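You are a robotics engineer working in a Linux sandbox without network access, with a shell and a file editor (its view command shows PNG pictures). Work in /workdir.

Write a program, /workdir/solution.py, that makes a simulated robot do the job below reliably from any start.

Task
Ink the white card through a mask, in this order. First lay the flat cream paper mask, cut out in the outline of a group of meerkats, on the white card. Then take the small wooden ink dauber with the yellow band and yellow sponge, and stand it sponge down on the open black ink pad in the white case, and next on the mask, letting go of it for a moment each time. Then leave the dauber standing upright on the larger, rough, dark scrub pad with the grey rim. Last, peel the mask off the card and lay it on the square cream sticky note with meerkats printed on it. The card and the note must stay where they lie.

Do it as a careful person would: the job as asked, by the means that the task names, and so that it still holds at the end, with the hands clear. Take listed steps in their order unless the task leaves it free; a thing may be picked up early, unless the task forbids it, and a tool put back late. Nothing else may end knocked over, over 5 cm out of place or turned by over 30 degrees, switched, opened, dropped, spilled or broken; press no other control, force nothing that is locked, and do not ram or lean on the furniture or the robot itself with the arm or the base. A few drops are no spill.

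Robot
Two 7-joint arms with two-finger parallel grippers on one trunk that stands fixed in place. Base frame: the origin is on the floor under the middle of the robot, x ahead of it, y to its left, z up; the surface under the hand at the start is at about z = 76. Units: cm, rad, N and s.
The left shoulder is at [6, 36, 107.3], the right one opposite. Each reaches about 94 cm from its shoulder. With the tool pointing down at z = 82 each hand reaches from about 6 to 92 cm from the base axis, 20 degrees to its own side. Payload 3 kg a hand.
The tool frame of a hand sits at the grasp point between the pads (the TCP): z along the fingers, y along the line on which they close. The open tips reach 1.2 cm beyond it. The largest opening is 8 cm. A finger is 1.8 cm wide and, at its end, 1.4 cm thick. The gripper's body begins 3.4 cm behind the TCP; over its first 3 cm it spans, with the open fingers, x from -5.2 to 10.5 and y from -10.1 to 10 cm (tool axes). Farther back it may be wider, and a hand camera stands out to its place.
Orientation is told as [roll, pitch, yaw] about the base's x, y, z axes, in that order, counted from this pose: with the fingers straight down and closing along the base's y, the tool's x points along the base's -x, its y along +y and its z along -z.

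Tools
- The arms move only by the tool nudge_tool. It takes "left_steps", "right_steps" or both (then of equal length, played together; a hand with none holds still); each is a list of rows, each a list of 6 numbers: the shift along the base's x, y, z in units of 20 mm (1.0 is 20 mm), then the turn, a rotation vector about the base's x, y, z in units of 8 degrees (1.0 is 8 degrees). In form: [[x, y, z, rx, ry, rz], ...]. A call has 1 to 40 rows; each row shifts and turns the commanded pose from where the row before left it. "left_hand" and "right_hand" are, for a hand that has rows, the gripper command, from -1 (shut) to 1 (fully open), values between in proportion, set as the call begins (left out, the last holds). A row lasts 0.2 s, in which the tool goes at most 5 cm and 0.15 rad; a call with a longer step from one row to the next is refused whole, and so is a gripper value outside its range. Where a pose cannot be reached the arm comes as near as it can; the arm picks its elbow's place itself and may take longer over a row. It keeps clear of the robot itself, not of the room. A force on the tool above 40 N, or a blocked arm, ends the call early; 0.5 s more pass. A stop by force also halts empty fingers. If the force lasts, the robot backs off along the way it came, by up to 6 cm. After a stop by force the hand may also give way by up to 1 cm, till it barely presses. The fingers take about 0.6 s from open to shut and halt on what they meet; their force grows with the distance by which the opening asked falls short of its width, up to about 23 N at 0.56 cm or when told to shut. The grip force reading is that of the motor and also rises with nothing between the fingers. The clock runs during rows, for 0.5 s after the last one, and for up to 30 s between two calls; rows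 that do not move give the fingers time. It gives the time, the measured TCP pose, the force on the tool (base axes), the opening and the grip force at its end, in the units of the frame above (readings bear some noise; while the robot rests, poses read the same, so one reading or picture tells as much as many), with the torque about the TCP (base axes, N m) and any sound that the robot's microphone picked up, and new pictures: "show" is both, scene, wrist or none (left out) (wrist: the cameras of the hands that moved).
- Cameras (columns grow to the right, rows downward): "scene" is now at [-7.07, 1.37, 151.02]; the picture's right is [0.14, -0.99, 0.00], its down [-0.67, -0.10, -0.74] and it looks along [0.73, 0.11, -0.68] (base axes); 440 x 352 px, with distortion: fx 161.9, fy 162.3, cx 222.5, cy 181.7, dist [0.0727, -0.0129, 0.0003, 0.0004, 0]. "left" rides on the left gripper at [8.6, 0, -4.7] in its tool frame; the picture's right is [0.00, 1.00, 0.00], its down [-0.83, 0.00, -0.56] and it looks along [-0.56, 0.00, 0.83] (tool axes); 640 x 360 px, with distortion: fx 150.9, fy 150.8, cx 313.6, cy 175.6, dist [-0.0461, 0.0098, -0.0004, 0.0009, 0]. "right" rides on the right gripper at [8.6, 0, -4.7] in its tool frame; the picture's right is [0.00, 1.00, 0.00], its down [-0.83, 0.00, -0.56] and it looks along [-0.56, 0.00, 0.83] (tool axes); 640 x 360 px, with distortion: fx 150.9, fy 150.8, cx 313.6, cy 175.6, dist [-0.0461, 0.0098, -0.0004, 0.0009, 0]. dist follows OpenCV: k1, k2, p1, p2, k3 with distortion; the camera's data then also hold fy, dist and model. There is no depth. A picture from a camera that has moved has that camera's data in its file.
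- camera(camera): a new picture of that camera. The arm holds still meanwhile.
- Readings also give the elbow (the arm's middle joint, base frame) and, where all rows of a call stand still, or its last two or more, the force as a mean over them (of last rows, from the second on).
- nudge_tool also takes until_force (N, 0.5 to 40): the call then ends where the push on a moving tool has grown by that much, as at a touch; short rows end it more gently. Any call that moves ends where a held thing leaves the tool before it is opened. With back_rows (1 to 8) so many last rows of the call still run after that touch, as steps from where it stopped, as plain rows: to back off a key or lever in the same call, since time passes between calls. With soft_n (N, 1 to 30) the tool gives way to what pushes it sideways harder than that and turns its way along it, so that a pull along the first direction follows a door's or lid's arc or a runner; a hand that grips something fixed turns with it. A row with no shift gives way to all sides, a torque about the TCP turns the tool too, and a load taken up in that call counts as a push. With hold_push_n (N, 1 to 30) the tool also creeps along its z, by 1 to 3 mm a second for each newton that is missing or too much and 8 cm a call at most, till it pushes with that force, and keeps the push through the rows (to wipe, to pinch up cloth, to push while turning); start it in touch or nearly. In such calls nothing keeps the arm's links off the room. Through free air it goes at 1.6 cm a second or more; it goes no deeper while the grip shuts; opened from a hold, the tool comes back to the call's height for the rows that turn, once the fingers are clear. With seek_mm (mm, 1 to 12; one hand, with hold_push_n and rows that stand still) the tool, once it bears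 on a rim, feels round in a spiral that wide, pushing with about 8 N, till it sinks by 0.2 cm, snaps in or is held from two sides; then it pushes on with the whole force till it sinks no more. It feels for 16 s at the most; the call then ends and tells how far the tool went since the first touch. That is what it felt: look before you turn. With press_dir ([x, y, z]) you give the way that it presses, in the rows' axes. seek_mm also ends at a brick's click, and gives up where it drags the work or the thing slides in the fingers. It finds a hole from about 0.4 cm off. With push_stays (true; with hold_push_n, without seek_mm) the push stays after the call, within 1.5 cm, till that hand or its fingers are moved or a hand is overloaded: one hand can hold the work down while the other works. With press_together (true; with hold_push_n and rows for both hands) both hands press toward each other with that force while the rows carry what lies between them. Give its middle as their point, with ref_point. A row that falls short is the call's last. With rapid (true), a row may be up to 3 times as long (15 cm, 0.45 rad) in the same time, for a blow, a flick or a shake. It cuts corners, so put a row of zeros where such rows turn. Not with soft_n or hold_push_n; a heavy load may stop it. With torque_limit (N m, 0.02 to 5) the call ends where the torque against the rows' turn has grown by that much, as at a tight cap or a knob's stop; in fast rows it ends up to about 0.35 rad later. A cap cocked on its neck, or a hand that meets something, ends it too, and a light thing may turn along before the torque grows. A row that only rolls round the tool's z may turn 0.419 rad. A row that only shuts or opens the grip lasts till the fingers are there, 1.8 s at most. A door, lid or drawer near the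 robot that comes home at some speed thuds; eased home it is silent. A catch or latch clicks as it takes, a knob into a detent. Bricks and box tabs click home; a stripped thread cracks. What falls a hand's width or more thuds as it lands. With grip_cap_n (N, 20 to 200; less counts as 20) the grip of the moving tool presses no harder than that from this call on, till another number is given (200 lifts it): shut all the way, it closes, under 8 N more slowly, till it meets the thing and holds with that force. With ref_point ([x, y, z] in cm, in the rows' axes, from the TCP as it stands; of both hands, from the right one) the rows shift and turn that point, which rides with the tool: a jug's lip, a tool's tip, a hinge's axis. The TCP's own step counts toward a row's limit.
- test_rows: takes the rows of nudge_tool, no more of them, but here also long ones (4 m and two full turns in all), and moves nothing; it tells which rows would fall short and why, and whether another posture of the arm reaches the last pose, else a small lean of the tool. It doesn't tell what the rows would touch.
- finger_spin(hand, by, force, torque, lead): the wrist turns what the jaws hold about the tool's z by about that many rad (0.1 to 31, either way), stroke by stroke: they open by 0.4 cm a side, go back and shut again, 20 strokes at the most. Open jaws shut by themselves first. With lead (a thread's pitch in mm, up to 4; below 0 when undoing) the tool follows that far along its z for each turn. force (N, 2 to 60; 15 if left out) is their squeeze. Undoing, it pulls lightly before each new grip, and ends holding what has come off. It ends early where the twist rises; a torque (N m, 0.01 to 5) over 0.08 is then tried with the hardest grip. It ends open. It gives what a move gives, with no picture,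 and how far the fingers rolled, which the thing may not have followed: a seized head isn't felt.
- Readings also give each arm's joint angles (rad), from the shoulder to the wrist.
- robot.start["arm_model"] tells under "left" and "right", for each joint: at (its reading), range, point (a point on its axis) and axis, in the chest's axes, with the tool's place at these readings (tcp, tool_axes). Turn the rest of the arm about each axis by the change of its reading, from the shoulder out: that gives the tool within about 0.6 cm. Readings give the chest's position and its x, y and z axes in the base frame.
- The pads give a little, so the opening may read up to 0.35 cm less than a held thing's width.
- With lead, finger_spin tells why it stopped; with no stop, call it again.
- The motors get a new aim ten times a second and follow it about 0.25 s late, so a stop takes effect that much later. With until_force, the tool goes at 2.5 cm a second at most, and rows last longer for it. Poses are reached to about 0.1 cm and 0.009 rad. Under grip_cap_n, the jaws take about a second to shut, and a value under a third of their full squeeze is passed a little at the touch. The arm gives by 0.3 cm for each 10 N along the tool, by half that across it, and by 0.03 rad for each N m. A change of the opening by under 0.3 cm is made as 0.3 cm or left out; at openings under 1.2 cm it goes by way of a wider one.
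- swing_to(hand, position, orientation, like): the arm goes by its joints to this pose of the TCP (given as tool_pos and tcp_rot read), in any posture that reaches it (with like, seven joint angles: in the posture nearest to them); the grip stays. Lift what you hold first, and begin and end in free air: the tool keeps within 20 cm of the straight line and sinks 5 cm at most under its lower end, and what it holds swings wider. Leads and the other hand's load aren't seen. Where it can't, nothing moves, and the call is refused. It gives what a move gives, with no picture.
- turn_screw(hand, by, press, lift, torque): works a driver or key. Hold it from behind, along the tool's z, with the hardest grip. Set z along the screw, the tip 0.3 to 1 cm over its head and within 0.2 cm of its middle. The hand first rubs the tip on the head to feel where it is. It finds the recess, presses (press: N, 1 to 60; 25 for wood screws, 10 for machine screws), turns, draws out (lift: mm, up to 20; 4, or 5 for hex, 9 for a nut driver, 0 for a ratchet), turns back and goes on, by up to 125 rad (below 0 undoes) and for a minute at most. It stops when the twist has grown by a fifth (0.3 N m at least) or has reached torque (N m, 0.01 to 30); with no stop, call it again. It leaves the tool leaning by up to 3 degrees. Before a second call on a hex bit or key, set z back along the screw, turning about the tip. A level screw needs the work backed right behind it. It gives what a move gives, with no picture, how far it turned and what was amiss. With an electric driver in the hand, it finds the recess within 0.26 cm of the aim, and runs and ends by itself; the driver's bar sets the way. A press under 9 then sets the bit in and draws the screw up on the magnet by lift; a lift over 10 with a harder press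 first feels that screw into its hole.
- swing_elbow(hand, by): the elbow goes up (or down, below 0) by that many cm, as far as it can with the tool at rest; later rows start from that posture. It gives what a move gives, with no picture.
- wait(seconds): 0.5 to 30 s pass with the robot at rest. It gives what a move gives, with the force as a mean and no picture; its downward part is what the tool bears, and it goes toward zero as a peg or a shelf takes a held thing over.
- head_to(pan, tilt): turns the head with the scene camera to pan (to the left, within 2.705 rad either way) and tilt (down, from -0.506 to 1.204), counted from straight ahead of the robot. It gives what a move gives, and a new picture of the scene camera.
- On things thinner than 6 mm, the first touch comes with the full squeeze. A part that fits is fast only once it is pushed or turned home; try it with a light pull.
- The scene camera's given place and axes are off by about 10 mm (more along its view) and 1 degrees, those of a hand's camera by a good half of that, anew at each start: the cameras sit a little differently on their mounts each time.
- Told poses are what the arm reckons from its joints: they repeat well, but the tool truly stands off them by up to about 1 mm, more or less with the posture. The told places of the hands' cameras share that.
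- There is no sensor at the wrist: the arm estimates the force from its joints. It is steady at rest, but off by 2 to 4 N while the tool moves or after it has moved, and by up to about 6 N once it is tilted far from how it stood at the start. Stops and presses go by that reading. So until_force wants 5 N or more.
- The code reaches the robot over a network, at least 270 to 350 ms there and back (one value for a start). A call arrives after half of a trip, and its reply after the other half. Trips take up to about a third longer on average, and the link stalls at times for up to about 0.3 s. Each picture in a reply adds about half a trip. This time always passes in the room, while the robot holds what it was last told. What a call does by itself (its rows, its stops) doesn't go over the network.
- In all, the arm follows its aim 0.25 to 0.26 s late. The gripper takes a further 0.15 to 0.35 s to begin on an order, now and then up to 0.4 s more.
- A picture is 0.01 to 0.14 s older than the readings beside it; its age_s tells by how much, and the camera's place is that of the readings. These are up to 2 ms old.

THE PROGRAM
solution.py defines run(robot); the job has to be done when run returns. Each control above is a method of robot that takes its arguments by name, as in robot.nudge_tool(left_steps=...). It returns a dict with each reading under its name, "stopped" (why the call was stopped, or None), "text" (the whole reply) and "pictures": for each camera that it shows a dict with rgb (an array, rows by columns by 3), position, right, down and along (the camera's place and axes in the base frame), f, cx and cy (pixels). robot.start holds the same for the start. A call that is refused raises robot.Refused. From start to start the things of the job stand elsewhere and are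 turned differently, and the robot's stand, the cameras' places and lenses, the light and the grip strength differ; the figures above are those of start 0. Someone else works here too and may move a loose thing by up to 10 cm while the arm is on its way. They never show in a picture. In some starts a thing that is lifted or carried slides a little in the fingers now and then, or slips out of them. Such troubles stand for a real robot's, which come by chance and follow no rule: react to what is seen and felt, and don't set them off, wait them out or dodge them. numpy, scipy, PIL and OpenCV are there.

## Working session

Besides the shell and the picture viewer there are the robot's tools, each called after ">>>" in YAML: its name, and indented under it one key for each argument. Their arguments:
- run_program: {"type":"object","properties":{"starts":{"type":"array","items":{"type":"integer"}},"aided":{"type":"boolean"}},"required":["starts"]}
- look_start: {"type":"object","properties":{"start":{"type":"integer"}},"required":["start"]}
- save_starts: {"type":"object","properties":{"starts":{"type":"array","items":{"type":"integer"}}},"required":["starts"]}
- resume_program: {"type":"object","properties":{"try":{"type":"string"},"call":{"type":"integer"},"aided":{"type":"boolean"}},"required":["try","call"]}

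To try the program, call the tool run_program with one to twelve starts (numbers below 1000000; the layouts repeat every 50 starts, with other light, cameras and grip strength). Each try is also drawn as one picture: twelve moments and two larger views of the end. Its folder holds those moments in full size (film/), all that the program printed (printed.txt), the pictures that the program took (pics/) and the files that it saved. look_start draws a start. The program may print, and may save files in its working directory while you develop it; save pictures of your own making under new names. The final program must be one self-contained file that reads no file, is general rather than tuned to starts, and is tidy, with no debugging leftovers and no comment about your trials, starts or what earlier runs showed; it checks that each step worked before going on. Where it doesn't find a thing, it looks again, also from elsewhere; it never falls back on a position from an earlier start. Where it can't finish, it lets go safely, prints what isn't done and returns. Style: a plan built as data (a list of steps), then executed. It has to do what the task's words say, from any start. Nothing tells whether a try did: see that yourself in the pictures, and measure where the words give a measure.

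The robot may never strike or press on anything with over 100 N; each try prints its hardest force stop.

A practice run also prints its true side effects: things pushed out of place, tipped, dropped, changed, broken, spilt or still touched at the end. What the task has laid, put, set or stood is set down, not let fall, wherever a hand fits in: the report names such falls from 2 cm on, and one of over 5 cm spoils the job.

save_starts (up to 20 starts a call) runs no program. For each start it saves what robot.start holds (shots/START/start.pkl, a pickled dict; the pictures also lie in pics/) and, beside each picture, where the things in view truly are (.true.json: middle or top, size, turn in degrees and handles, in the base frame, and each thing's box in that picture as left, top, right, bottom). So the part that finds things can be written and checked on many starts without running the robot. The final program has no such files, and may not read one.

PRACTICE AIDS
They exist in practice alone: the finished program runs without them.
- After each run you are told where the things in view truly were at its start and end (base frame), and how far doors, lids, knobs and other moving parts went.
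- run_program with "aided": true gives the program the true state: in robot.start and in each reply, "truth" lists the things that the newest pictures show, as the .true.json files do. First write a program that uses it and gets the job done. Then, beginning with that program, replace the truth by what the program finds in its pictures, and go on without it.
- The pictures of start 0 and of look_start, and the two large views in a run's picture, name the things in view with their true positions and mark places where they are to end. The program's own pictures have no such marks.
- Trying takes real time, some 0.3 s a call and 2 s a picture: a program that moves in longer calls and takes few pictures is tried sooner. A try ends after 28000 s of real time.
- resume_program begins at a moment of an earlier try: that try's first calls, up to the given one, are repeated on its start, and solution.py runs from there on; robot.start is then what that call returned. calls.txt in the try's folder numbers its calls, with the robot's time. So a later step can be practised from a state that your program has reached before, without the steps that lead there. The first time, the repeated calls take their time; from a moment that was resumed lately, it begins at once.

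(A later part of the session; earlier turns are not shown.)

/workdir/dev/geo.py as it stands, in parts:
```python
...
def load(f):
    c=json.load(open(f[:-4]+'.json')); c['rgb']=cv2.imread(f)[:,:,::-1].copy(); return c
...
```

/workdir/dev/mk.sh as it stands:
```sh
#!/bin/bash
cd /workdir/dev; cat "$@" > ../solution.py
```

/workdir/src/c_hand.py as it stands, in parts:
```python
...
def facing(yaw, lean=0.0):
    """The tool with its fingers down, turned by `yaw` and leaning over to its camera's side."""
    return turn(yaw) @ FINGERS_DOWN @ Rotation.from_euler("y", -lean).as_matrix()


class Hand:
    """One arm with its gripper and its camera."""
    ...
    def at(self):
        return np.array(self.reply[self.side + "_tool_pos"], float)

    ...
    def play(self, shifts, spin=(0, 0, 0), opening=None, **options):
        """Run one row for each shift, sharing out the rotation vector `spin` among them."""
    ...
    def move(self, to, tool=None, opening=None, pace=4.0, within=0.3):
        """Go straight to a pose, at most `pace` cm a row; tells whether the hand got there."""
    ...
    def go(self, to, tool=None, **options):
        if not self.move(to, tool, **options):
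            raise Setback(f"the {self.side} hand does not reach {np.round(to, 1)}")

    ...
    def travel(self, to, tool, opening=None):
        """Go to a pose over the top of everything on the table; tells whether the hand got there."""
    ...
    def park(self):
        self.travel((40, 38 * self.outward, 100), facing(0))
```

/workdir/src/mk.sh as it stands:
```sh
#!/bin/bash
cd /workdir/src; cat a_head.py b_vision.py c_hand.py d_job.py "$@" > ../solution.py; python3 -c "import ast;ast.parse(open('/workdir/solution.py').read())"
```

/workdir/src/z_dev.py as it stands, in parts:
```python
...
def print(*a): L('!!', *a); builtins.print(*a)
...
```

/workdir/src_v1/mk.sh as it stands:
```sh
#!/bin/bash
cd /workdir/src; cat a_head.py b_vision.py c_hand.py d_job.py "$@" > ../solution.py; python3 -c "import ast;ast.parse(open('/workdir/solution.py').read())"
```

```bash
cd /workdir; cat dev/g2.py; ls runs/037_start0 runs/037_start0/film runs/037_start33/film; grep -n "^#\|^!!\|^==" runs/037_start3/log.txt | cut -c1-170 | tail -50
```

```text
def run(robot):
    R=Hand(robot,'right'); Lh=Hand(robot,'left')
    R.travel((68.0,-16,88),facing(math.pi/2),1.4)
    for name,tool in (('A30',facing(-math.pi/2,0.52)),('B48',facing(math.pi/2,-0.84)),('A30y',facing(-math.pi/2+0.35,0.52))):
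        Lh.travel((64,8,88.1),tool,0.0); Lh.go(np.array([64,0,88.1]),tool)
        out=[]
        for dx,dz,lean in ((6,0,0),(6,2.6,0),(4,0,0),(2,0,0),(0,0,0),(-2.3,0,0),(-2.3,2.6,0),(2.6,6,0),(6,0,0.2),(0,0,0.2),(-2.3,0,0.2)):
            R.move(np.array([64+dx,-10,88+dz]),facing(math.pi/2,lean))
            R.play([(0,0.25,0)]*32+[(0,0,0)]*2,until_force=5)
            out.append('(%g,%g,%g) %.1f%s'%(dx,dz,lean,-R.at[1],'' if R.reply['stopped'] else '*'))
            R.move(np.array([64+dx,-10,88+dz]))
        print(name,' '.join(out))
runs/037_start0:
calls.txt
film
film.png
log.txt
pics
printed.txt
rec.pkl
solution.py

runs/037_start0/film:
00_0s.png
01_25s.png
02_51s.png
03_72s.png
04_98s.png
05_124s.png
06_155s.png
07_193s.png
08_245s.png
09_305s.png
10_380s.png
11_454s.png

runs/037_start33/film:
00_0s.png
01_24s.png
02_60s.png
03_84s.png
04_122s.png
05_157s.png
06_222s.png
07_277s.png
08_383s.png
09_472s.png
10_613s.png
11_665s.png
1:== 0 make room round the mask
10:#8 calib [8.33,0.21,-5.49,0.00] wood 0.15
13:#10 spot mask none T[41.4,0.0,76.0][4
16:#12 spot mask [41.32,0.01,76.00] -0.2 s0.95 T[41.4,0.0,76.0][4
19:#14 spot mask [41.32,-0.09,76.00] -0.2 s0.97 T[41.4,0.0,76.0][4
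22:#16 spot dauber none T[34.3,-23.3,78.5] tilt 0
25:#18 spot dauber [34.17,-23.40,76.00] 0.0 s0.96 T[34.3,-23.3,78.5] tilt 0
28:#20 spot dauber [34.26,-23.39,76.00] 0.0 s0.96 T[34.3,-23.3,78.5] tilt 0
30:== 20 lay the mask on the card
33:#22 spot white card none T[55.9,5.6,76.3][5
36:#24 spot white card none T[55.9,5.6,76.3][5
39:#26 spot white card [55.85,5.60,76.33] -2.0 s0.63 T[55.9,5.6,76.3][5
42:#28 spot white card [55.85,5.60,76.33] -2.0 s0.66 T[55.9,5.6,76.3][5
45:#30 spot mask [41.36,-0.09,76.00] -0.2 s0.97 T[41.4,0.0,76.0][4
50:#34 hover [41.33,-0.09,76.00] -0.1 s0.97 reach 2.82 T[41.4,0.0,76.0][40.0,3.4,76.0,40.0,-3.4,76.0,43.9,-1.2,76.0,44.1,-0.1,76.0]76.0
55:#38 tab 0.12 77.21
58:#40 hover [41.35,-0.07,76.00] -0.2 s0.97 reach 2.16 T[41.4,0.0,76.0][40.0,3.4,76.0,40.0,-3.4,76.0,43.5,-1.2,76.4,43.5,-0.1,76.3]76.4
68:#49 took [39.79,-0.52,83.58] w0.07 T[38.8,0.0,80.7][37.7,3.4,79.9,37.9,-3.4,79.8,39.8,-1.1,82.6,39.8,0.0,82.5]82.6
72:#52 spot white card [55.85,5.40,76.33] -1.0 s0.57 T[55.9,5.6,76.3][5
84:#63 spot mask [56.31,4.21,76.33] -1.0 s0.95 T[56.3,4.2,76.4][5
86:== 63 stand the dauber on the ink pad
89:#65 spot ink pad [69.42,-16.15,78.60] 8.0 s0.71 T[69.3,-16.2,77.7]
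92:#67 spot ink pad [69.64,-16.33,78.60] 6.0 s0.75 T[69.3,-16.2,77.7]
95:#69 spot dauber [34.27,-23.38,76.00] 0.0 s0.97 T[34.3,-23.3,78.5] tilt 0
100:#73 gripped w1.81
103:!! stand the dauber on the ink pad: the dauber slipped out of the fingers
107:#78 spot dauber [32.39,-22.32,76.00] 180.0 s0.97 FALLEN T[32.6,-22.3,77.0] tilt 92
110:#80 spot dauber [32.50,-22.34,76.00] 180.0 s0.95 FALLEN T[32.6,-22.3,77.0] tilt 92
114:#83 straddle False 8.41
117:#85 spot dauber [32.50,-22.38,76.00] 180.0 s0.95 FALLEN T[32.6,-22.3,77.0] tilt 92
128:#95 straddle True 1.34
135:!! stand the dauber on the ink pad: the right hand felt nothing under it
146:#111 spot dauber none T[32.1,-26.0,83.8] tilt 92
149:#113 spot dauber none T[34.0,-24.1,85.6] tilt 91
154:#117 spot dauber none T[30.1,-26.5,86.5] tilt 92
157:#119 spot dauber none T[62.0,-15.9,99.6] tilt 91
160:#121 spot dauber none T[38.0,-22.0,99.6] tilt 92
163:#123 spot dauber none T[33.8,-2.0,95.6] tilt 92
166:#125 spot dauber none T[50.0,-38.1,97.5] tilt 92
169:#127 spot dauber none T[73.9,-20.0,93.6] tilt 92
170:!! stand the dauber on the ink pad: the dauber is not to be seen
179:!! Not done: stand the dauber on the ink pad; stand the dauber on the mask; leave the dauber on the scrub pad; lay the mask on the sticky note
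```

```bash
cd /workdir; sed -n 100,160p runs/037_start3/log.txt | cut -c1-190; tail -12 runs/037_start3/log.txt | cut -c1-190
```

```text
#73 gripped w1.81
  .74 t148 r3 [34.21,-23.41,84.21] [-0.003,-0.004,1.576] F[1,2,2] w1.81 g25  
  .75 t149 r15 [42.11,-21.15,85.53] [0.002,-0.003,1.576] F[1,1,2] w0.00 g19 STOP stopped in row 4 (right hand): the held thing left the tool; the commanded pose is now the measured one 
!! stand the dauber on the ink pad: the dauber slipped out of the fingers
  .76 t151 r2 [42.06,-21.11,87.17] [0.000,-0.003,1.576] F[1,1,2] w0.00 g19  
  .77 t152 r2 [42.09,-21.15,84.56] [0.000,-0.003,1.576] F[1,1,3] w0.00 g18  
  .78 t153 r1 [42.08,-21.14,84.56] [0.000,-0.003,1.576] F[1,1,3] w0.00 g19  
#78 spot dauber [32.39,-22.32,76.00] 180.0 s0.97 FALLEN T[32.6,-22.3,77.0] tilt 92
  .79 t155 r3 [32.43,-22.28,84.48] [-0.002,0.007,1.566] F[1,-0,1] w0.00 g19  
  .80 t156 r1 [32.43,-22.30,84.47] [0.002,0.007,1.566] F[2,-1,2] w0.00 g19  
#80 spot dauber [32.50,-22.34,76.00] 180.0 s0.95 FALLEN T[32.6,-22.3,77.0] tilt 92
  .81 t158 r13 [32.07,-22.32,84.41] [-0.045,-0.061,1.229] F[1,-1,2] w3.59 g0  
  .82 t159 r7 [32.07,-22.33,84.41] [-0.045,-0.061,1.231] F[1,-1,2] w3.59 g0  
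  .83 t160 r7 [32.07,-22.33,84.41] [-0.045,-0.061,1.231] F[1,-1,2] w3.59 g0  
#83 straddle False 8.41
  .84 t161 r3 [32.43,-22.32,84.50] [-0.007,-0.007,1.571] F[-0,1,2] w3.59 g0  
  .85 t162 r1 [32.42,-22.32,84.49] [-0.007,-0.005,1.569] F[-0,1,2] w3.59 g0  
#85 spot dauber [32.50,-22.38,76.00] 180.0 s0.95 FALLEN T[32.6,-22.3,77.0] tilt 92
  .86 t164 r2 [31.97,-19.03,87.51] [0.002,-0.003,1.569] F[0,0,3] w3.59 g0  
  .87 t165 r1 [31.96,-19.03,87.51] [0.002,-0.005,1.569] F[0,-0,3] w3.59 g0  
  .88 t166 r2 [38.11,-18.95,87.49] [0.004,0.004,1.578] F[1,1,2] w3.59 g0  
  .89 t167 r1 [38.09,-18.97,87.48] [0.002,0.004,1.578] F[1,1,2] w3.59 g0  
  .90 t169 r3 [32.00,-24.94,87.54] [-0.004,0.002,1.569] F[1,3,1] w3.59 g0  
  .91 t170 r1 [31.98,-24.98,87.54] [0.000,0.003,1.569] F[2,2,1] w3.59 g0  
  .92 t174 r13 [32.44,-22.39,84.18] [-0.002,0.002,-0.004] F[1,0,2] w3.18 g0  
  .93 t175 r3 [32.55,-22.35,80.38] [0.000,-0.004,0.000] F[1,2,3] w3.18 g0  
  .94 t182 r31 [32.53,-22.36,77.19] [0.000,-0.004,0.000] F[2,0,3] w3.18 g0 STOP stopped in row 28 (right hand): the force on the tool changed by as much as was asked; the commanded pose now 
  .95 t183 r2 [32.49,-22.37,77.34] [0.000,-0.004,0.000] F[2,0,2] w3.18 g0  
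#95 straddle True 1.34
  .96 t185 r4 [32.50,-22.37,77.34] [0.000,-0.004,0.000] F[2,0,2] w1.18 g25  
  .97 t187 r5 [32.55,-22.42,84.24] [0.000,-0.004,0.000] F[1,1,2] w1.18 g25  
  .98 t189 r3 [32.25,-26.01,84.23] [0.000,-0.004,0.000] F[2,1,1] w1.18 g25  
  .99 t190 r2 [32.24,-25.99,84.23] [0.000,-0.004,0.000] F[1,0,1] w1.18 g25  
  .100 t191 r2 [32.25,-25.99,84.23] [0.000,-0.004,0.000] F[2,0,1] w1.18 g25  
  .101 t196 r20 [32.19,-26.01,83.42] [0.000,-0.004,0.000] F[1,-0,2] w1.18 g25  
!! stand the dauber on the ink pad: the right hand felt nothing under it
  .102 t197 r2 [32.19,-26.03,84.16] [0.000,-0.004,0.000] F[0,2,1] w1.18 g25  
  .103 t198 r13 [32.20,-26.04,84.15] [0.000,-0.003,0.026] F[1,1,2] w1.18 g25  
  .104 t199 r9 [32.21,-26.04,84.15] [0.000,-0.003,0.035] F[2,2,2] w1.18 g25  
  .105 t200 r9 [32.20,-26.04,84.15] [0.000,-0.003,0.035] F[2,1,2] w1.18 g25  
  .106 t208 r39 [32.19,-26.03,83.77] [0.000,-0.003,0.035] F[0,1,2] w1.18 g25  
  .107 t210 r2 [32.20,-26.07,84.17] [0.000,-0.003,0.035] F[1,1,1] w1.18 g25  
  .108 t211 r12 [32.20,-26.06,84.17] [0.000,-0.003,0.044] F[1,2,1] w1.18 g25  
  .109 t212 r9 [32.20,-26.06,84.17] [0.000,-0.003,0.044] F[1,2,1] w1.18 g25  
  .110 t213 r9 [32.20,-26.06,84.17] [0.000,-0.003,0.044] F[1,2,1] w1.18 g25  
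  .111 t214 r1 [32.20,-26.06,84.17] [0.000,-0.003,0.044] F[1,2,1] w1.18 g26  
#111 spot dauber none T[32.1,-26.0,83.8] tilt 92
  .112 t217 r12 [33.99,-24.01,85.95] [0.003,0.006,1.569] F[1,1,1] w1.18 g25  
  .113 t218 r1 [34.00,-24.01,85.95] [0.004,0.005,1.576] F[1,1,1] w1.18 g25  
#113 spot dauber none T[34.0,-24.1,85.6] tilt 91
  .114 t223 r3 [30.37,-26.21,86.73] [0.002,-0.002,1.567] F[1,2,1] w1.18 g26  
  .115 t224 r2 [30.17,-26.23,86.77] [0.002,-0.004,1.569] F[1,2,1] w1.18 g25  
  .116 t225 r2 [30.07,-26.45,86.85] [-0.002,-0.003,1.569] F[1,2,1] w1.18 g25  
  .117 t226 r1 [30.08,-26.43,86.85] [-0.002,-0.003,1.571] F[1,2,1] w1.18 g25  
#117 spot dauber none T[30.1,-26.5,86.5] tilt 92
  .118 t230 r15 [62.07,-15.86,100.06] [0.005,0.003,0.000] F[-1,2,1] w1.18 g25  
  .119 t231 r1 [62.04,-15.88,100.03] [0.004,0.003,0.002] F[-1,1,1] w1.18 g25  
#119 spot dauber none T[62.0,-15.9,99.6] tilt 91
  .120 t234 r10 [38.09,-22.01,100.02] [-0.002,-0.002,0.002] F[1,1,1] w1.18 g25  
  .121 t235 r1 [38.12,-22.01,100.02] [-0.002,0.000,0.000] F[1,0,0] w1.18 g25  
#121 spot dauber none T[38.0,-22.0,99.6] tilt 92
!! stand the dauber on the ink pad: the dauber is not to be seen
  .128 t254 r18 [32.06,-28.04,84.23] [-0.005,0.002,1.569] F[1,-0,2] w1.18 g25  
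  .129 t255 r2 [32.07,-27.95,81.62] [0.007,0.004,1.569] F[1,1,2] w1.18 g25  
  .130 t264 r39 [31.96,-28.00,77.39] [0.007,0.004,1.569] F[-3,2,11] w1.18 g25 STOP stopped in row 38 (right hand): the force on the tool changed by as much as was asked; the commanded pose n
  .131 t265 r2 [31.96,-28.00,77.49] [0.005,0.003,1.569] F[-1,2,2] w1.18 g25  
  .132 t267 r4 [31.97,-27.99,77.49] [0.007,0.003,1.569] F[-1,2,2] w2.55 g0  
  .133 t269 r4 [31.97,-27.99,77.49] [0.007,0.003,1.569] F[-1,2,2] w4.96 g0  
  .134 t271 r7 [31.94,-28.00,87.16] [0.007,0.003,1.569] F[2,1,-0] w4.96 g0  
    T[56.3,4.2,76.4][54.9,7.7,76.4,54.9,0.9,76.4,58.0,3.1,77.0,58.0,4.2,76.9]77.0 T[55.9,5.6,76.3][50.9,12.1,76.3,50.7,-0.6,7 T[31.6,-28.2,77.0] tilt 92 blot -1.00
!! Not done: stand the dauber on the ink pad; stand the dauber on the mask; leave the dauber on the scrub pad; lay the mask on the sticky note
  .135 t272 l2 [40.00,38.04,99.98] [0.000,0.000,0.002] F[1,-1,-0] w7.99 g0  
  .136 t276 r13 [40.09,-38.00,100.14] [0.003,0.000,-0.005] F[1,1,1] w4.96 g0  
```

View /workdir/runs/037_start0/film/09_305s.png

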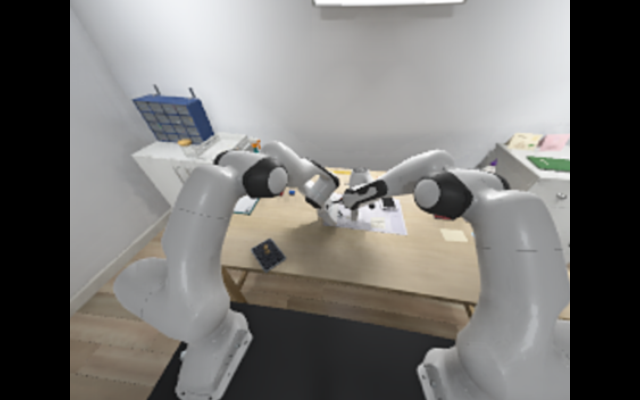

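```bash
cd /workdir; sed -n 98,104p runs/037_start3/calls.txt | cut -c1-400; python3 - <<'E'
import pickle,glob
f=sorted(glob.glob('shots/*/start.pkl'))[0]
s=pickle.load(open(f,'rb'))
print(s.keys())
am=s['arm_model']['right']
print(type(am)); 
import pprint; pprint.pprint(am,width=160)
E
```

```text
98 188.6 s nudge_tool
99 189.7 s nudge_tool
100 190.7 s nudge_tool
101 195.5 s nudge_tool
102 196.7 s nudge_tool
103 197.8 s nudge_tool
104 198.8 s nudge_tool
dict_keys(['stopped', 'text', 'clock', 'left_tool_pos', 'left_tcp_rot', 'left_contact_force', 'left_moment', 'left_gripper_width', 'left_gripper_force', 'left_joint angles', 'left_elbow', 'right_tool_pos', 'right_tcp_rot', 'right_contact_force', 'right_moment', 'right_gripper_width', 'right_gripper_force', 'right_joint angles', 'right_elbow', 'chest position', 'chest axes', 'head pan, tilt', 'pictures', 'arm_model'])
<class 'dict'>
{'at': [0.02269, -0.12776, 0.00873, 2.3897, 0.0014, 0.88017, 0.03176],
 'axis': [[0.0, 0.0, 1.0],
          [-0.0227, 0.9997, 0.0],
          [-0.1273, -0.0029, 0.9919],
          [-0.0313, 0.9995, -0.0011],
          [0.7701, 0.0234, -0.6374],
          [-0.0305, 0.9995, -0.0001],
          [-0.0005, -0.0001, -1.0]],
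 'point': [[6.0, -36.0, 0.0],
           [6.0, -36.0, 0.0],
           [1.98, -36.09, 31.34],
           [10.16, -35.83, 32.39],
           [44.99, -34.76, 14.27],
           [44.99, -34.76, 14.27],
           [53.78, -34.49, 3.57]],
 'range': [[-2.86234, 2.86234], [-1.72788, 1.72788], [-2.86234, 2.86234], [0.10472, 3.03687], [-2.86234, 2.86234], [-0.57596, 3.12414], [-3.64774, 2.07694]],
 'slides': [False, False, False, False, False, False, False],
 'tcp': [53.77, -34.5, -6.43],
 'tool_axes': [[-1.0, 0.0013, 0.0005], [0.0013, 1.0, -0.0001], [-0.0005, -0.0001, -1.0]]}
```

```bash
cd /workdir; cat > dev/g4.py <<'E'

def run(robot):
    R=Hand(robot,'right'); Lh=Hand(robot,'left')
    R.travel((62.0,-16,88),facing(math.pi/2),1.4)
    tool=facing(math.pi/2,-0.82)
    Lh.travel((62,8,85.1),tool,0.0); Lh.go(np.array([62,0,85.1]),tool)
    for dz in (-0.2,1,2.5,4,5.5,7.5):
        out=[]
        for dx in (-7,-5,-3,-1,1,3,5):
            R.move(np.array([62+dx,-10.5,85.1+dz]),facing(math.pi/2))
            R.play([(0,0.25,0)]*30+[(0,0,0)]*2,until_force=6)
            out.append('%.1f%s'%(-R.at[1],' ' if R.reply['stopped'] else '*'))
            R.move(np.array([62+dx,-10.5,85.1+dz]))
        print('%4.1f:'%dz,' '.join(out))
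E
cd src; ./mk.sh ../dev/g4.py; cd ..; python3 - <<'E'
import json,glob
f=sorted(glob.glob('shots/0/pics/*scene*.true.json')+glob.glob('shots/0/*scene*.true.json'))[0]
t=json.load(open(f))
t=t.get('things',t) if isinstance(t,dict) else t
for y in t: print({k:v for k,v in y.items() if k not in('box',)})
E
head -50 layouts.txt | cut -c1-160
```

```text
{'name': 'flat meerkat mask', 'centre': [51.4, -10.0, 76.0], 'corners': [[53.9, -11.2, 76.0], [51.8, -6.8, 76.0], [50.0, -6.6, 76.0], [50.0, -13.4, 76.0]], 'top_z': 76.0, 'own_corners': [[50.0, -6.6, 76.0], [50.0, -13.4, 76.0], [53.9, -11.2, 76.0], [54.1, -10.1, 76.0]], 'lies_open': 1.0}
{'name': 'white stamped card', 'centre': [65.9, -4.5, 76.3], 'corners': [[71.0, -10.8, 76.3], [71.0, 1.9, 76.3], [60.8, 1.9, 76.3], [60.8, -10.8, 76.3]], 'top_z': 76.3, 'own_corners': [[60.8, 1.9, 76.3], [60.8, -10.8, 76.3], [71.0, -10.8, 76.3], [71.0, 1.9, 76.3]], 'lies_open': 1.0}
{'name': 'yellow ink dauber', 'centre': [63.8, -45.7, 78.5], 'size': [2.1, 2.1, 5.0], 'yaw': -142.0, 'tilt': 0, 'foot_top_z': [76.0, 81.0]}
{'name': 'black ink pad', 'centre': [79.3, -26.2, 77.7], 'size': [9.1, 10.4, 1.8], 'yaw': -84.0, 'tilt': 0, 'foot_top_z': [76.8, 78.6]}
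{'name': 'stamp scrub pad', 'centre': [36.5, 32.1, 76.7], 'size': [15.0, 10.5, 1.4], 'yaw': 49.0, 'tilt': 0, 'foot_top_z': [76.0, 77.4]}
{'name': 'stamped sticky note', 'centre': [63.8, -19.3, 76.5], 'corners': [[67.6, -23.1, 76.8], [67.5, -15.5, 76.8], [60.0, -15.5, 76.3], [60.0, -23.1, 76.3]], 'top_z': 76.8, 'own_corners': [[60.0, -15.5, 76.3], [60.0, -23.1, 76.3], [67.6, -23.1, 76.8], [67.5, -15.5, 76.8]], 'lies_open': 1.0}
{'name': 'cream card', 'centre': [61.5, -56.0, 76.0], 'corners': [[65.5, -61.1, 76.0], [64.9, -50.6, 76.0], [57.5, -51.0, 76.0], [58.1, -61.4, 76.0]], 'top_z': 76.0, 'own_corners': [[57.5, -51.0, 76.0], [58.1, -61.4, 76.0], [65.5, -61.1, 76.0], [64.9, -50.6, 76.0]], 'lies_open': 1.0}
{'name': 'ink pad lid', 'centre': [79.3, -26.2, 76.7], 'size': [9.1, 10.4, 0.9], 'yaw': -84.0, 'tilt': 180, 'foot_top_z': [76.3, 77.2]}
{'name': 'lid of the red ink pad', 'centre': [74.7, -55.0, 77.7], 'handles': [[71.3, -55.0, 77.7]], 'moves': 'turns', 'axis': [0.0, 1.0, 0.0], 'pivot': [78.6, -55.0, 77.0], 'now': -0.0, 'shut_open': [0.0, 170.0]}
{'name': 'meerkat stamp', 'centre': [79.1, -0.6, 78.3], 'size': [6.7, 4.4, 0.5], 'yaw': -87.0, 'tilt': 0, 'foot_top_z': [78.0, 78.5]}
{'name': 'grid paper pad', 'centre': [71.7, -12.1, 76.1], 'size': [43.2, 27.9, 0.3], 'yaw': -90.0, 'tilt': 0, 'foot_top_z': [76.0, 76.3]}
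{'name': 'red ink pad', 'centre': [75.0, -55.0, 76.7], 'size': [9.8, 6.8, 1.5], 'yaw': -90.0, 'tilt': 0, 'foot_top_z': [76.0, 77.5]}
{'name': 'large acrylic block', 'centre': [79.8, -1.1, 77.1], 'size': [11.2, 8.7, 1.7], 'yaw': -86.0, 'tilt': 0, 'foot_top_z': [76.3, 78.0]}
{'name': 'blue card', 'centre': [61.0, -70.0, 76.0], 'corners': [[65.0, -65.0, 76.0], [57.7, -64.5, 76.0], [56.9, -75.0, 76.0], [64.3, -75.5, 76.0]], 'top_z': 76.0, 'own_corners': [[57.7, -64.5, 76.0], [56.9, -75.0, 76.0], [64.3, -75.5, 76.0], [65.0, -65.0, 76.0]], 'lies_open': 1.0}
{'name': 'blue cap', 'centre': [81.0, 33.0, 77.6], 'size': [3.4, 3.4, 1.0], 'yaw': -90.0, 'tilt': 0, 'foot_top_z': [77.1, 78.1]}
{'name': 'blue ink cube', 'centre': [81.0, 33.0, 76.8], 'size': [3.4, 3.4, 1.7], 'yaw': -90.0, 'tilt': 0, 'foot_top_z': [76.0, 77.7]}
0 L [59.36, 10.16, 108.76] R [53.77, -34.5, 100.87] [0.145, 0.744] [-0.01, -0.01, 107.28]
    flat meerkat mask [51.4, -10.0, 76.0]   [[50.0, -6.6, 76.0], [50.0, -13.4, 76.0], [53.9, -11.2, 76.0], [54.1, -10.1, 76.0]] 76.0
    white stamped card [65.9, -4.5, 76.3]   [[60.8, 1.9, 76.3], [60.8, -10.8, 76.3], [71.0, -10.8, 76.3], [71.0, 1.9, 76.3]] 76.3
    stamped sticky note [63.8, -19.3, 76.5]   [[60.0, -15.5, 76.3], [60.0, -23.1, 76.3], [67.6, -23.1, 76.8], [67.5, -15.5, 76.8]] 76.8
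    yellow ink dauber [63.8, -45.7, 78.5] -142.0 [2.1, 2.1, 5.0]  
    black ink pad [79.3, -26.2, 77.7] -84.0 [9.1, 10.4, 1.8]  
    stamp scrub pad [36.5, 32.1, 76.7] 49.0 [15.0, 10.5, 1.4]  
    grid paper pad [71.7, -12.1, 76.1] -90.0 [43.2, 27.9, 0.3]  
1 L [55.41, 28.88, 98.89] R [50.2, -16.21, 106.52] [0.147, 0.763] [0.01, 0.0, 107.32]
    flat meerkat mask [46.4, 5.0, 76.0]   [[45.0, 8.4, 76.0], [45.0, 1.6, 76.0], [48.9, 3.8, 76.0], [49.1, 4.9, 76.0]] 76.0
    white stamped card [60.9, 10.6, 76.3]   [[55.8, 16.9, 76.3], [55.8, 4.2, 76.3], [66.0, 4.2, 76.3], [66.0, 16.9, 76.3]] 76.3
    stamped sticky note [58.8, -4.3, 76.5]   [[55.0, -0.5, 76.3], [55.0, -8.1, 76.3], [62.6, -8.0, 76.8], [62.5, -0.4, 76.8]] 76.8
    yellow ink dauber [41.3, -25.2, 78.5] 128.0 [2.1, 2.1, 5.0]  
    black ink pad [74.3, -11.2, 77.7] -84.0 [9.1, 10.4, 1.8]  
    stamp scrub pad [50.7, 33.7, 76.7] 175.0 [15.0, 10.5, 1.4]  
    grid paper pad [66.7, 2.9, 76.1] -90.0 [43.2, 27.9, 0.3]  
2 L [64.83, 21.78, 103.53] R [56.3, -33.33, 104.57] [0.166, 0.984] [-0.01, 0.01, 107.31]
    flat meerkat mask [56.4, -5.0, 76.0]   [[55.0, -1.6, 76.0], [55.0, -8.4, 76.0], [58.9, -6.2, 76.0], [59.1, -5.1, 76.0]] 76.0
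    white stamped card [70.9, 0.6, 76.3]   [[65.8, 6.9, 76.3], [65.8, -5.8, 76.3], [76.0, -5.8, 76.3], [76.0, 6.9, 76.3]] 76.3
    stamped sticky note [68.8, -14.3, 76.5]   [[65.0, -10.5, 76.3], [65.0, -18.1, 76.3], [72.6, -18.0, 76.8], [72.5, -10.4, 76.8]] 76.8
    yellow ink dauber [59.1, -16.9, 78.5] -63.0 [2.1, 2.1, 5.0]  
    black ink pad [84.3, -21.2, 77.7] -84.0 [9.1, 10.4, 1.8]  
    stamp scrub pad [44.5, 29.2, 76.7] 24.0 [15.0, 10.5, 1.4]  
    grid paper pad MISSING
3 L [56.16, 20.26, 108.61] R [50.38, -20.01, 102.44] [0.056, 1.044] [0.01, -0.01, 107.3]
    flat meerkat mask [41.4, 0.0, 76.0]   [[40.0, 3.4, 76.0], [40.0, -3.4, 76.0], [43.9, -1.2, 76.0], [44.1, -0.1, 76.0]] 76.0
    white stamped card [55.9, 5.6, 76.3]   [[50.8, 11.9, 76.3], [50.8, -0.8, 76.3], [61.0, -0.8, 76.3], [61.0, 11.9, 76.3]] 76.3
    stamped sticky note [53.8, -9.3, 76.5]   [[50.0, -5.5, 76.3], [50.0, -13.1, 76.3], [57.6, -13.0, 76.8], [57.5, -5.4, 76.8]] 76.8
    yellow ink dauber [34.3, -23.3, 78.5] 70.0 [2.1, 2.1, 5.0]  
    black ink pad [69.3, -16.2, 77.7] -84.0 [9.1, 10.4, 1.8]  
    stamp scrub pad [30.8, 41.6, 76.7] -180.0 [15.0, 10.5, 1.4]  
    grid paper pad [61.7, -2.1, 76.1] -90.0 [43.2, 27.9, 0.3]  
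4 L [53.95, 18.02, 99.72] R [48.05, -34.14, 101.66] [0.157, 0.915] [-0.0, 0.01, 107.28]
    flat meerkat mask [41.4, -5.0, 76.0]   [[40.0, -1.6, 76.0], [40.0, -8.4, 76.0], [43.9, -6.2, 76.0], [44.1, -5.1, 76.0]] 76.0
    white stamped card [55.9, 0.6, 76.3]   [[50.8, 6.9, 76.3], [50.8, -5.8, 76.3], [61.0, -5.8, 76.3], [61.0, 6.9, 76.3]] 76.3
    stamped sticky note [53.8, -14.3, 76.5]   [[50.0, -10.5, 76.3], [50.0, -18.1, 76.3], [57.6, -18.0, 76.8], [57.5, -10.4, 76.8]] 76.8
    yellow ink dauber [39.5, -25.3, 78.5] 15.0 [2.1, 2.1, 5.0]  
    black ink pad [69.3, -21.2, 77.7] -84.0 [9.1, 10.4, 1.8]  
    stamp scrub pad [28.7, 15.5, 76.7] 157.0 [15.0, 10.5, 1.4]  
    grid paper pad [61.7, -7.1, 76.1] -90.0 [43.2, 27.9, 0.3]  
5 L [61.0, 24.33, 101.64] R [55.57, -25.74, 108.34] [-0.059, 0.689] [0.0, -0.0, 107.29]
    flat meerkat mask [46.4, -5.0, 76.0]   [[45.0, -1.6, 76.0], [45.0, -8.4, 76.0], [48.9, -6.2, 76.0], [49.1, -5.1, 76.0]] 76.0
    white stamped card [60.9, 0.6, 76.3]   [[55.8, 6.9, 76.3], [55.8, -5.8, 76.3], [66.0, -5.8, 76.3], [66.0, 6.9, 76.3]] 76.3
    stamped sticky note [58.8, -14.3, 76.5]   [[55.0, -10.5, 76.3], [55.0, -18.1, 76.3], [62.6, -18.0, 76.8], [62.5, -10.4, 76.8]] 76.8
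    yellow ink dauber [50.5, -23.4, 78.5] 106.0 [2.1, 2.1, 5.0]  
    black ink pad [74.3, -21.2, 77.7] -84.0 [9.1, 10.4, 1.8]  
    stamp scrub pad [59.7, 24.1, 76.7] -19.0 [15.0, 10.5, 1.4]  
    grid paper pad [66.7, -7.1, 76.1] -90.0 [43.2, 27.9, 0.3]  
6 L [49.3, 27.48, 101.42] R [63.87, -25.74, 99.01] [0.162, 0.97] [-0.01, 0.01, 107.3]
    flat meerkat mask [41.4, 0.0, 76.0]   [[40.0, 3.4, 76.0], [40.0, -3.4, 76.0], [43.9, -1.2, 76.0], [44.1, -0.1, 76.0]] 76.0
```

>>> run_program:
  starts: [0]

```text
start 0: the program ran to its end; ended at 417 s after 129 calls; force stops 0; side effects: none; picture: runs/038_start0/film.png
truly, at the start (base frame, cm): flat meerkat mask middle [51.4, -10.0, 76.0], its own corners [[50.0, -6.6, 76.0], [50.0, -13.4, 76.0], [53.9, -11.2, 76.0], [54.1, -10.1, 76.0]], 100% lying open; white stamped card middle [65.9, -4.5, 76.3], its own corners [[60.8, 1.9, 76.3], [60.8, -10.8, 76.3], [71.0, -10.8, 76.3], [71.0, 1.9, 76.3]], 100% lying open; yellow ink dauber middle [63.8, -45.7, 78.5], turned -142.0 degrees; black ink pad middle [79.3, -26.2, 77.7], turned -84.0 degrees; stamp scrub pad middle [36.5, 32.1, 76.7], turned 49.0 degrees; stamped sticky note middle [63.8, -19.3, 76.5], its own corners [[60.0, -15.5, 76.3], [60.0, -23.1, 76.3], [67.6, -23.1, 76.8], [67.5, -15.5, 76.8]], 100% lying open; cream card middle [61.5, -56.0, 76.0], its own corners [[57.5, -51.0, 76.0], [58.1, -61.4, 76.0], [65.5, -61.1, 76.0], [64.9, -50.6, 76.0]], 100% lying open; ink pad lid middle [79.3, -26.2, 76.7], turned -84.0 degrees; lid of the red ink pad middle [74.7, -55.0, 77.7], turned to -0.0 degrees (shut 0.0, open 170.0); meerkat stamp middle [79.1, -0.6, 78.3], turned -87.0 degrees; grid paper pad middle [71.7, -12.1, 76.1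], turned -90.0 degrees; red ink pad middle [75.0, -55.0, 76.7], turned -90.0 degrees; large acrylic block middle [79.8, -1.1, 77.1], turned -86.0 degrees; blue card middle [61.0, -70.0, 76.0], its own corners [[57.7, -64.5, 76.0], [56.9, -75.0, 76.0], [64.3, -75.5, 76.0], [65.0, -65.0, 76.0]], 100% lying open; blue cap middle [81.0, 33.0, 77.6], turned -90.0 degrees; blue ink cube middle [81.0, 33.0, 76.8], turned -90.0 degrees
truly, at the end (base frame, cm): flat meerkat mask middle [51.4, -10.0, 76.0], its own corners [[50.0, -6.6, 76.0], [50.0, -13.4, 76.0], [53.9, -11.2, 76.0], [54.1, -10.1, 76.0]], 100% lying open; white stamped card middle [65.9, -4.5, 76.3], its own corners [[60.8, 1.9, 76.3], [60.8, -10.8, 76.3], [71.0, -10.8, 76.3], [71.0, 1.9, 76.3]], 100% lying open; yellow ink dauber middle [63.8, -45.7, 78.5], turned -142.0 degrees; black ink pad middle [79.3, -26.2, 77.7], turned -84.0 degrees; stamp scrub pad middle [36.5, 32.1, 76.7], turned 49.0 degrees; stamped sticky note middle [63.8, -19.3, 76.5], its own corners [[60.0, -15.5, 76.3], [60.0, -23.1, 76.3], [67.6, -23.1, 76.8], [67.5, -15.5, 76.8]], 100% lying open; grid paper pad middle [71.7, -12.1, 76.1], turned -90.0 degrees; meerkat stamp middle [79.1, -0.6, 78.3], turned -87.0 degrees; large acrylic block middle [79.8, -1.1, 77.1], turned -86.0 degrees; ink pad lid middle [79.3, -26.2, 76.7], turned -84.0 degrees; grass cling stamp middle [97.6, -16.0, 76.2], turned -84.0 degrees; long acrylic block middle [98.0, -4.0, 76.8], turned -87.0 degrees; blue cap middle [81.0, 33.0, 77.6], turned -90.0 degrees; small acrylic block middle [97.0, 10.0, 76.8], turned -95.0 degrees; blue ink cube middle [81.0, 33.0, 76.8], turned -90.0 degrees; star cling stamp middle [97.6, -23.5, 76.2], turned -100.0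 degrees
truly, parts that move: lid of the red ink pad turns from 0 (shut) to 170 (open) degrees: -0 at the start, -0 to -0 on the way, -0 at the end
-0.2: 5.2  5.3  5.3  5.3  5.0  4.3  3.0*
 1.0: 3.0* 3.0* 3.4  3.5  3.1* 3.1* 3.0*
 2.5: 3.1* 3.0* 3.1* 4.4  3.5  3.1* 3.1*
 4.0: 3.1* 3.0* 3.0* 3.9  3.5  3.1* 3.0*
 5.5: 3.1* 3.0* 3.0* 3.1* 3.1* 3.2* 3.0*
 7.5: 3.0* 3.0* 3.1* 2.9* 3.0* 3.0* 3.0*
```

```bash
cd /workdir; cat > dev/g4.py <<'E'

def run(robot):
    R=Hand(robot,'right'); Lh=Hand(robot,'left')
    R.travel((62.0,-16,88),facing(math.pi/2),1.4)
    for name,tool,lean in (('top47',facing(math.pi/2,-0.82),0),('top47',facing(math.pi/2,-0.82),0.2),('down25',facing(-math.pi/2,0.44),0)):
      R.move(np.array([62,-20,88.]),facing(math.pi/2))
      Lh.travel((62,12,88.1),tool,0.0); Lh.go(np.array([62,0,85.1]),tool)
      print(name,lean)
      for dz in (-0.2,1,2.5,4,6):
        out=[]
        for dx in (-7,-4,-1,2,5):
            R.move(np.array([62+dx,-10.5,85.1+dz]),facing(math.pi/2,lean))
            Lh.reply=R.reply; Lh.move(np.array([62,0,85.1]),tool,within=0.2)
            R.play([(0,0.25,0)]*28+[(0,0,0)]*2,until_force=5)
            l=np.array(R.reply['left_tool_pos'])
            out.append('%.1f%s(%.1f)'%(l[1]-R.at[1],' ' if R.reply['stopped'] else '*',l[1]))
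            R.move(np.array([62+dx,-10.5,85.1+dz]))
        print('%4.1f:'%dz,' '.join(out))
E
cd src; ./mk.sh ../dev/g4.py
```

```text
(no output)
```

>>> run_program:
  starts: [0]
  aided: true

```text
start 0: the program ran to its end; ended at 756 s after 311 calls; force stops 0; side effects: none; picture: runs/039_start0/film.png
truly, at the start (base frame, cm): flat meerkat mask middle [51.4, -10.0, 76.0], its own corners [[50.0, -6.6, 76.0], [50.0, -13.4, 76.0], [53.9, -11.2, 76.0], [54.1, -10.1, 76.0]], 100% lying open; white stamped card middle [65.9, -4.5, 76.3], its own corners [[60.8, 1.9, 76.3], [60.8, -10.8, 76.3], [71.0, -10.8, 76.3], [71.0, 1.9, 76.3]], 100% lying open; yellow ink dauber middle [63.8, -45.7, 78.5], turned -142.0 degrees; black ink pad middle [79.3, -26.2, 77.7], turned -84.0 degrees; stamp scrub pad middle [36.5, 32.1, 76.7], turned 49.0 degrees; stamped sticky note middle [63.8, -19.3, 76.5], its own corners [[60.0, -15.5, 76.3], [60.0, -23.1, 76.3], [67.6, -23.1, 76.8], [67.5, -15.5, 76.8]], 100% lying open; cream card middle [61.5, -56.0, 76.0], its own corners [[57.5, -51.0, 76.0], [58.1, -61.4, 76.0], [65.5, -61.1, 76.0], [64.9, -50.6, 76.0]], 100% lying open; ink pad lid middle [79.3, -26.2, 76.7], turned -84.0 degrees; lid of the red ink pad middle [74.7, -55.0, 77.7], turned to -0.0 degrees (shut 0.0, open 170.0); meerkat stamp middle [79.1, -0.6, 78.3], turned -87.0 degrees; grid paper pad middle [71.7, -12.1, 76.1], turned -90.0 degrees; red ink pad middle [75.0, -55.0, 76.7], turned -90.0 degrees; large acrylic block middle [79.8, -1.1, 77.1], turned -86.0 degrees; blue card middle [61.0, -70.0, 76.0], its own corners [[57.7, -64.5, 76.0], [56.9, -75.0, 76.0], [64.3, -75.5, 76.0], [65.0, -65.0, 76.0]], 100% lying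 open; blue cap middle [81.0, 33.0, 77.6], turned -90.0 degrees; blue ink cube middle [81.0, 33.0, 76.8], turned -90.0 degrees
truly, at the end (base frame, cm): flat meerkat mask middle [51.4, -10.0, 76.0], its own corners [[50.0, -6.6, 76.0], [50.0, -13.4, 76.0], [53.9, -11.2, 76.0], [54.1, -10.1, 76.0]], 100% lying open; white stamped card middle [65.9, -4.5, 76.3], its own corners [[60.8, 1.9, 76.3], [60.8, -10.8, 76.3], [71.0, -10.8, 76.3], [71.0, 1.9, 76.3]], 100% lying open; yellow ink dauber middle [63.8, -45.7, 78.5], turned -142.0 degrees; black ink pad middle [79.3, -26.2, 77.7], turned -84.0 degrees; stamp scrub pad middle [36.5, 32.1, 76.7], turned 49.0 degrees; stamped sticky note middle [63.8, -19.3, 76.5], its own corners [[60.0, -15.5, 76.3], [60.0, -23.1, 76.3], [67.6, -23.1, 76.8], [67.5, -15.5, 76.8]], 100% lying open; grid paper pad middle [71.7, -12.1, 76.1], turned -90.0 degrees; meerkat stamp middle [79.1, -0.6, 78.3], turned -87.0 degrees; large acrylic block middle [79.8, -1.1, 77.1], turned -86.0 degrees; ink pad lid middle [79.3, -26.2, 76.7], turned -84.0 degrees; grass cling stamp middle [97.6, -16.0, 76.2], turned -84.0 degrees; long acrylic block middle [98.0, -4.0, 76.8], turned -87.0 degrees; star cling stamp middle [97.6, -23.5, 76.2], turned -100.0 degrees; small acrylic block middle [97.0, 10.0, 76.8], turned -95.0 degrees; blue cap middle [81.0, 33.0, 77.6], turned -90.0 degrees; blue ink cube middle [81.0, 33.0, 76.8], turned -90.0 degrees
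truly, parts that move: lid of the red ink pad turns from 0 (shut) to 170 (open) degrees: -0 at the start, -0 to -0 on the way, -0 at the end
top47 0
-0.2: 5.9 (0.3) 6.4 (0.2) 7.0 (0.2) 6.8 (0.2) 5.1 (0.2)
 1.0: 5.5 (0.2) 6.1 (0.1) 6.5 (0.2) 6.3 (0.3) 4.8 (0.2)
 2.5: 5.1 (0.2) 5.2 (0.1) 7.9 (0.3) 7.9 (0.1) 4.5 (0.2)
 4.0: 4.8 (0.3) 4.7 (0.2) 8.0 (0.2) 8.0 (0.1) 4.7 (0.2)
 6.0: 4.6 (0.3) 4.6 (0.2) 7.9 (0.2) 7.8 (0.3) 4.5 (0.2)
top47 0.2
-0.2: 3.6*(0.0) 4.0 (0.2) 4.4 (0.3) 4.1 (0.3) 3.6*(-0.0)
 1.0: 3.6*(0.1) 3.7*(0.0) 4.3 (0.2) 4.2 (0.2) 3.5*(0.0)
 2.5: 3.4*(0.0) 3.5*(0.0) 6.5 (0.2) 6.4 (0.3) 3.6*(0.0)
 4.0: 3.6*(0.0) 3.6*(0.0) 6.8 (0.3) 6.9 (0.2) 3.5*(-0.0)
 6.0: 3.8*(0.1) 3.7*(0.1) 6.7 (0.1) 6.7 (0.3) 3.7*(0.1)
down25 0
-0.2: 5.3*(0.0) 5.1 (0.1) 7.9 (0.2) 7.8 (0.2) 5.1 (0.3)
 1.0: 5.1*(-0.0) 4.5 (0.2) 8.0 (0.2) 7.9 (0.2) 4.5 (0.2)
 2.5: 5.0*(0.0) 4.5 (0.2) 7.5 (0.1) 7.5 (0.2) 4.4 (0.2)
 4.0: 5.0*(0.0) 3.7*(0.1) 6.8 (0.3) 6.8 (0.2) 3.9 (0.1)
 6.0: 5.0*(-0.0) 3.6*(0.0) 4.2 (0.1) 4.2 (0.2) 3.6*(0.1)
```

```bash
cd /workdir; python3 - <<'E'
import re,numpy as np
cur=None;D={}
for l in open('layouts.txt'):
    m=re.match(r'(\d+) L',l)
    if m: cur=int(m.group(1)); D[cur]={}; continue
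    m=re.match(r'\s+(.*?) \[([-\d., ]+)\]',l)
    if m: D[cur][m.group(1)]=np.array(eval('['+m.group(2)+']'))
def rad(p,s): return np.hypot(p[0]-6,p[1]-36*s)
for name,s in (('yellow ink dauber',-1),('stamp scrub pad',1),('flat meerkat mask',-1),('white stamped card',1),('black ink pad',-1)):
    r=sorted((round(rad(d[name],s),1),k,tuple(d[name][:2])) for k,d in D.items() if name in d)
    print(name,len(r),[(a,k,(float(p[0]),float(p[1]))) for a,k,p in r[:7]],'...',[(a,k) for a,k,p in r[-3:]])
print(sorted((round(rad(d['stamp scrub pad'],-1),1),k) for k,d in D.items() if 'stamp scrub pad' in d)[:5])
P=np.array([d['yellow ink dauber'][:2] for d in D.values() if 'yellow ink dauber' in d]); print(P.min(0),P.max(0))
P=np.array([d['stamp scrub pad'][:2] for d in D.values() if 'stamp scrub pad' in d]); print(P.min(0),P.max(0))
P=np.array([d['white stamped card'][:2] for d in D.values() if 'white stamped card' in d]); print(P.min(0),P.max(0))
E
cat > dev/g5.py <<'E'

def run(robot):
    H=Hand(robot,'left'); Hand(robot,'right').park()
    for yaw in (-math.pi/2,0.0):
      for r in (29,26,23,20):
        out=[]
        for a in (-50,-25,0,25):
            H.travel((58,5,84.2),facing(-math.pi/2),1.8)
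            p=np.array([6+r*math.cos(math.radians(a)),36+r*math.sin(math.radians(a)),81.5])
            ok=H.travel(p,facing(yaw))
            out.append('%d:%s %.1f/%.2f'%(a,'ok' if ok else 'NO',np.linalg.norm(H.at-p),Rotation.from_matrix(facing(yaw)@H.tool.T).magnitude()))
        print('%.1f'%yaw,r,' '.join(out),np.round(H.reply['left_joint angles'],1))
E
cd src; ./mk.sh ../dev/g5.py
```

```text
yellow ink dauber 40 [(np.float64(16.9), 32, (22.7, -33.1)), (np.float64(24.1), 17, (29.0, -28.8)), (np.float64(25.5), 37, (23.5, -17.4)), (np.float64(29.0), 26, (34.8, -32.3)), (np.float64(29.6), 13, (25.4, -13.6)), (np.float64(29.6), 30, (33.9, -26.2)), (np.float64(30.2), 28, (22.8, -10.9))] ... [(np.float64(50.7), 6), (np.float64(56.4), 2), (np.float64(58.6), 0)]
stamp scrub pad 40 [(np.float64(25.4), 3, (30.8, 41.6)), (np.float64(27.0), 33, (29.9, 23.4)), (np.float64(27.2), 17, (33.2, 36.9)), (np.float64(27.3), 32, (27.0, 18.6)), (np.float64(27.6), 26, (33.1, 30.9)), (np.float64(27.8), 7, (33.8, 34.6)), (np.float64(28.0), 19, (33.6, 31.1))] ... [(np.float64(50.7), 23), (np.float64(51.8), 13), (np.float64(55.0), 5)]
flat meerkat mask 40 [(np.float64(45.5), 33, (46.4, -15.0)), (np.float64(47.1), 4, (41.4, -5.0)), (np.float64(47.1), 15, (41.4, -5.0)), (np.float64(47.1), 18, (41.4, -5.0)), (np.float64(47.1), 22, (41.4, -5.0)), (np.float64(47.1), 26, (41.4, -5.0)), (np.float64(47.1), 32, (41.4, -5.0))] ... [(np.float64(57.9), 30), (np.float64(57.9), 35), (np.float64(59.2), 2)]
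white stamped card 40 [(np.float64(56.0), 14, (55.9, 10.6)), (np.float64(56.0), 17, (55.9, 10.6)), (np.float64(56.0), 25, (55.9, 10.6)), (np.float64(56.0), 31, (55.9, 10.5)), (np.float64(56.0), 37, (55.9, 10.5)), (np.float64(58.4), 3, (55.9, 5.6)), (np.float64(58.4), 6, (55.9, 5.6))] ... [(np.float64(72.3), 0), (np.float64(72.3), 10), (np.float64(73.9), 2)]
black ink pad 40 [(np.float64(65.0), 4, (69.3, -21.2)), (np.float64(65.0), 15, (69.3, -21.2)), (np.float64(65.0), 18, (69.3, -21.2)), (np.float64(65.0), 22, (69.3, -21.2)), (np.float64(65.0), 26, (69.3, -21.2)), (np.float64(65.0), 32, (69.3, -21.2)), (np.float64(65.0), 36, (69.3, -21.2))] ... [(np.float64(75.9), 30), (np.float64(75.9), 35), (np.float64(79.7), 2)]
[(np.float64(49.8), 25), (np.float64(50.0), 34), (np.float64(55.4), 38), (np.float64(56.3), 4), (np.float64(56.7), 12)]
[ 22.2 -45.7] [63.8  6.6]
[24.5 10.2] [59.7 42.2]
[55.9 -9.4] [70.9 10.6]
```

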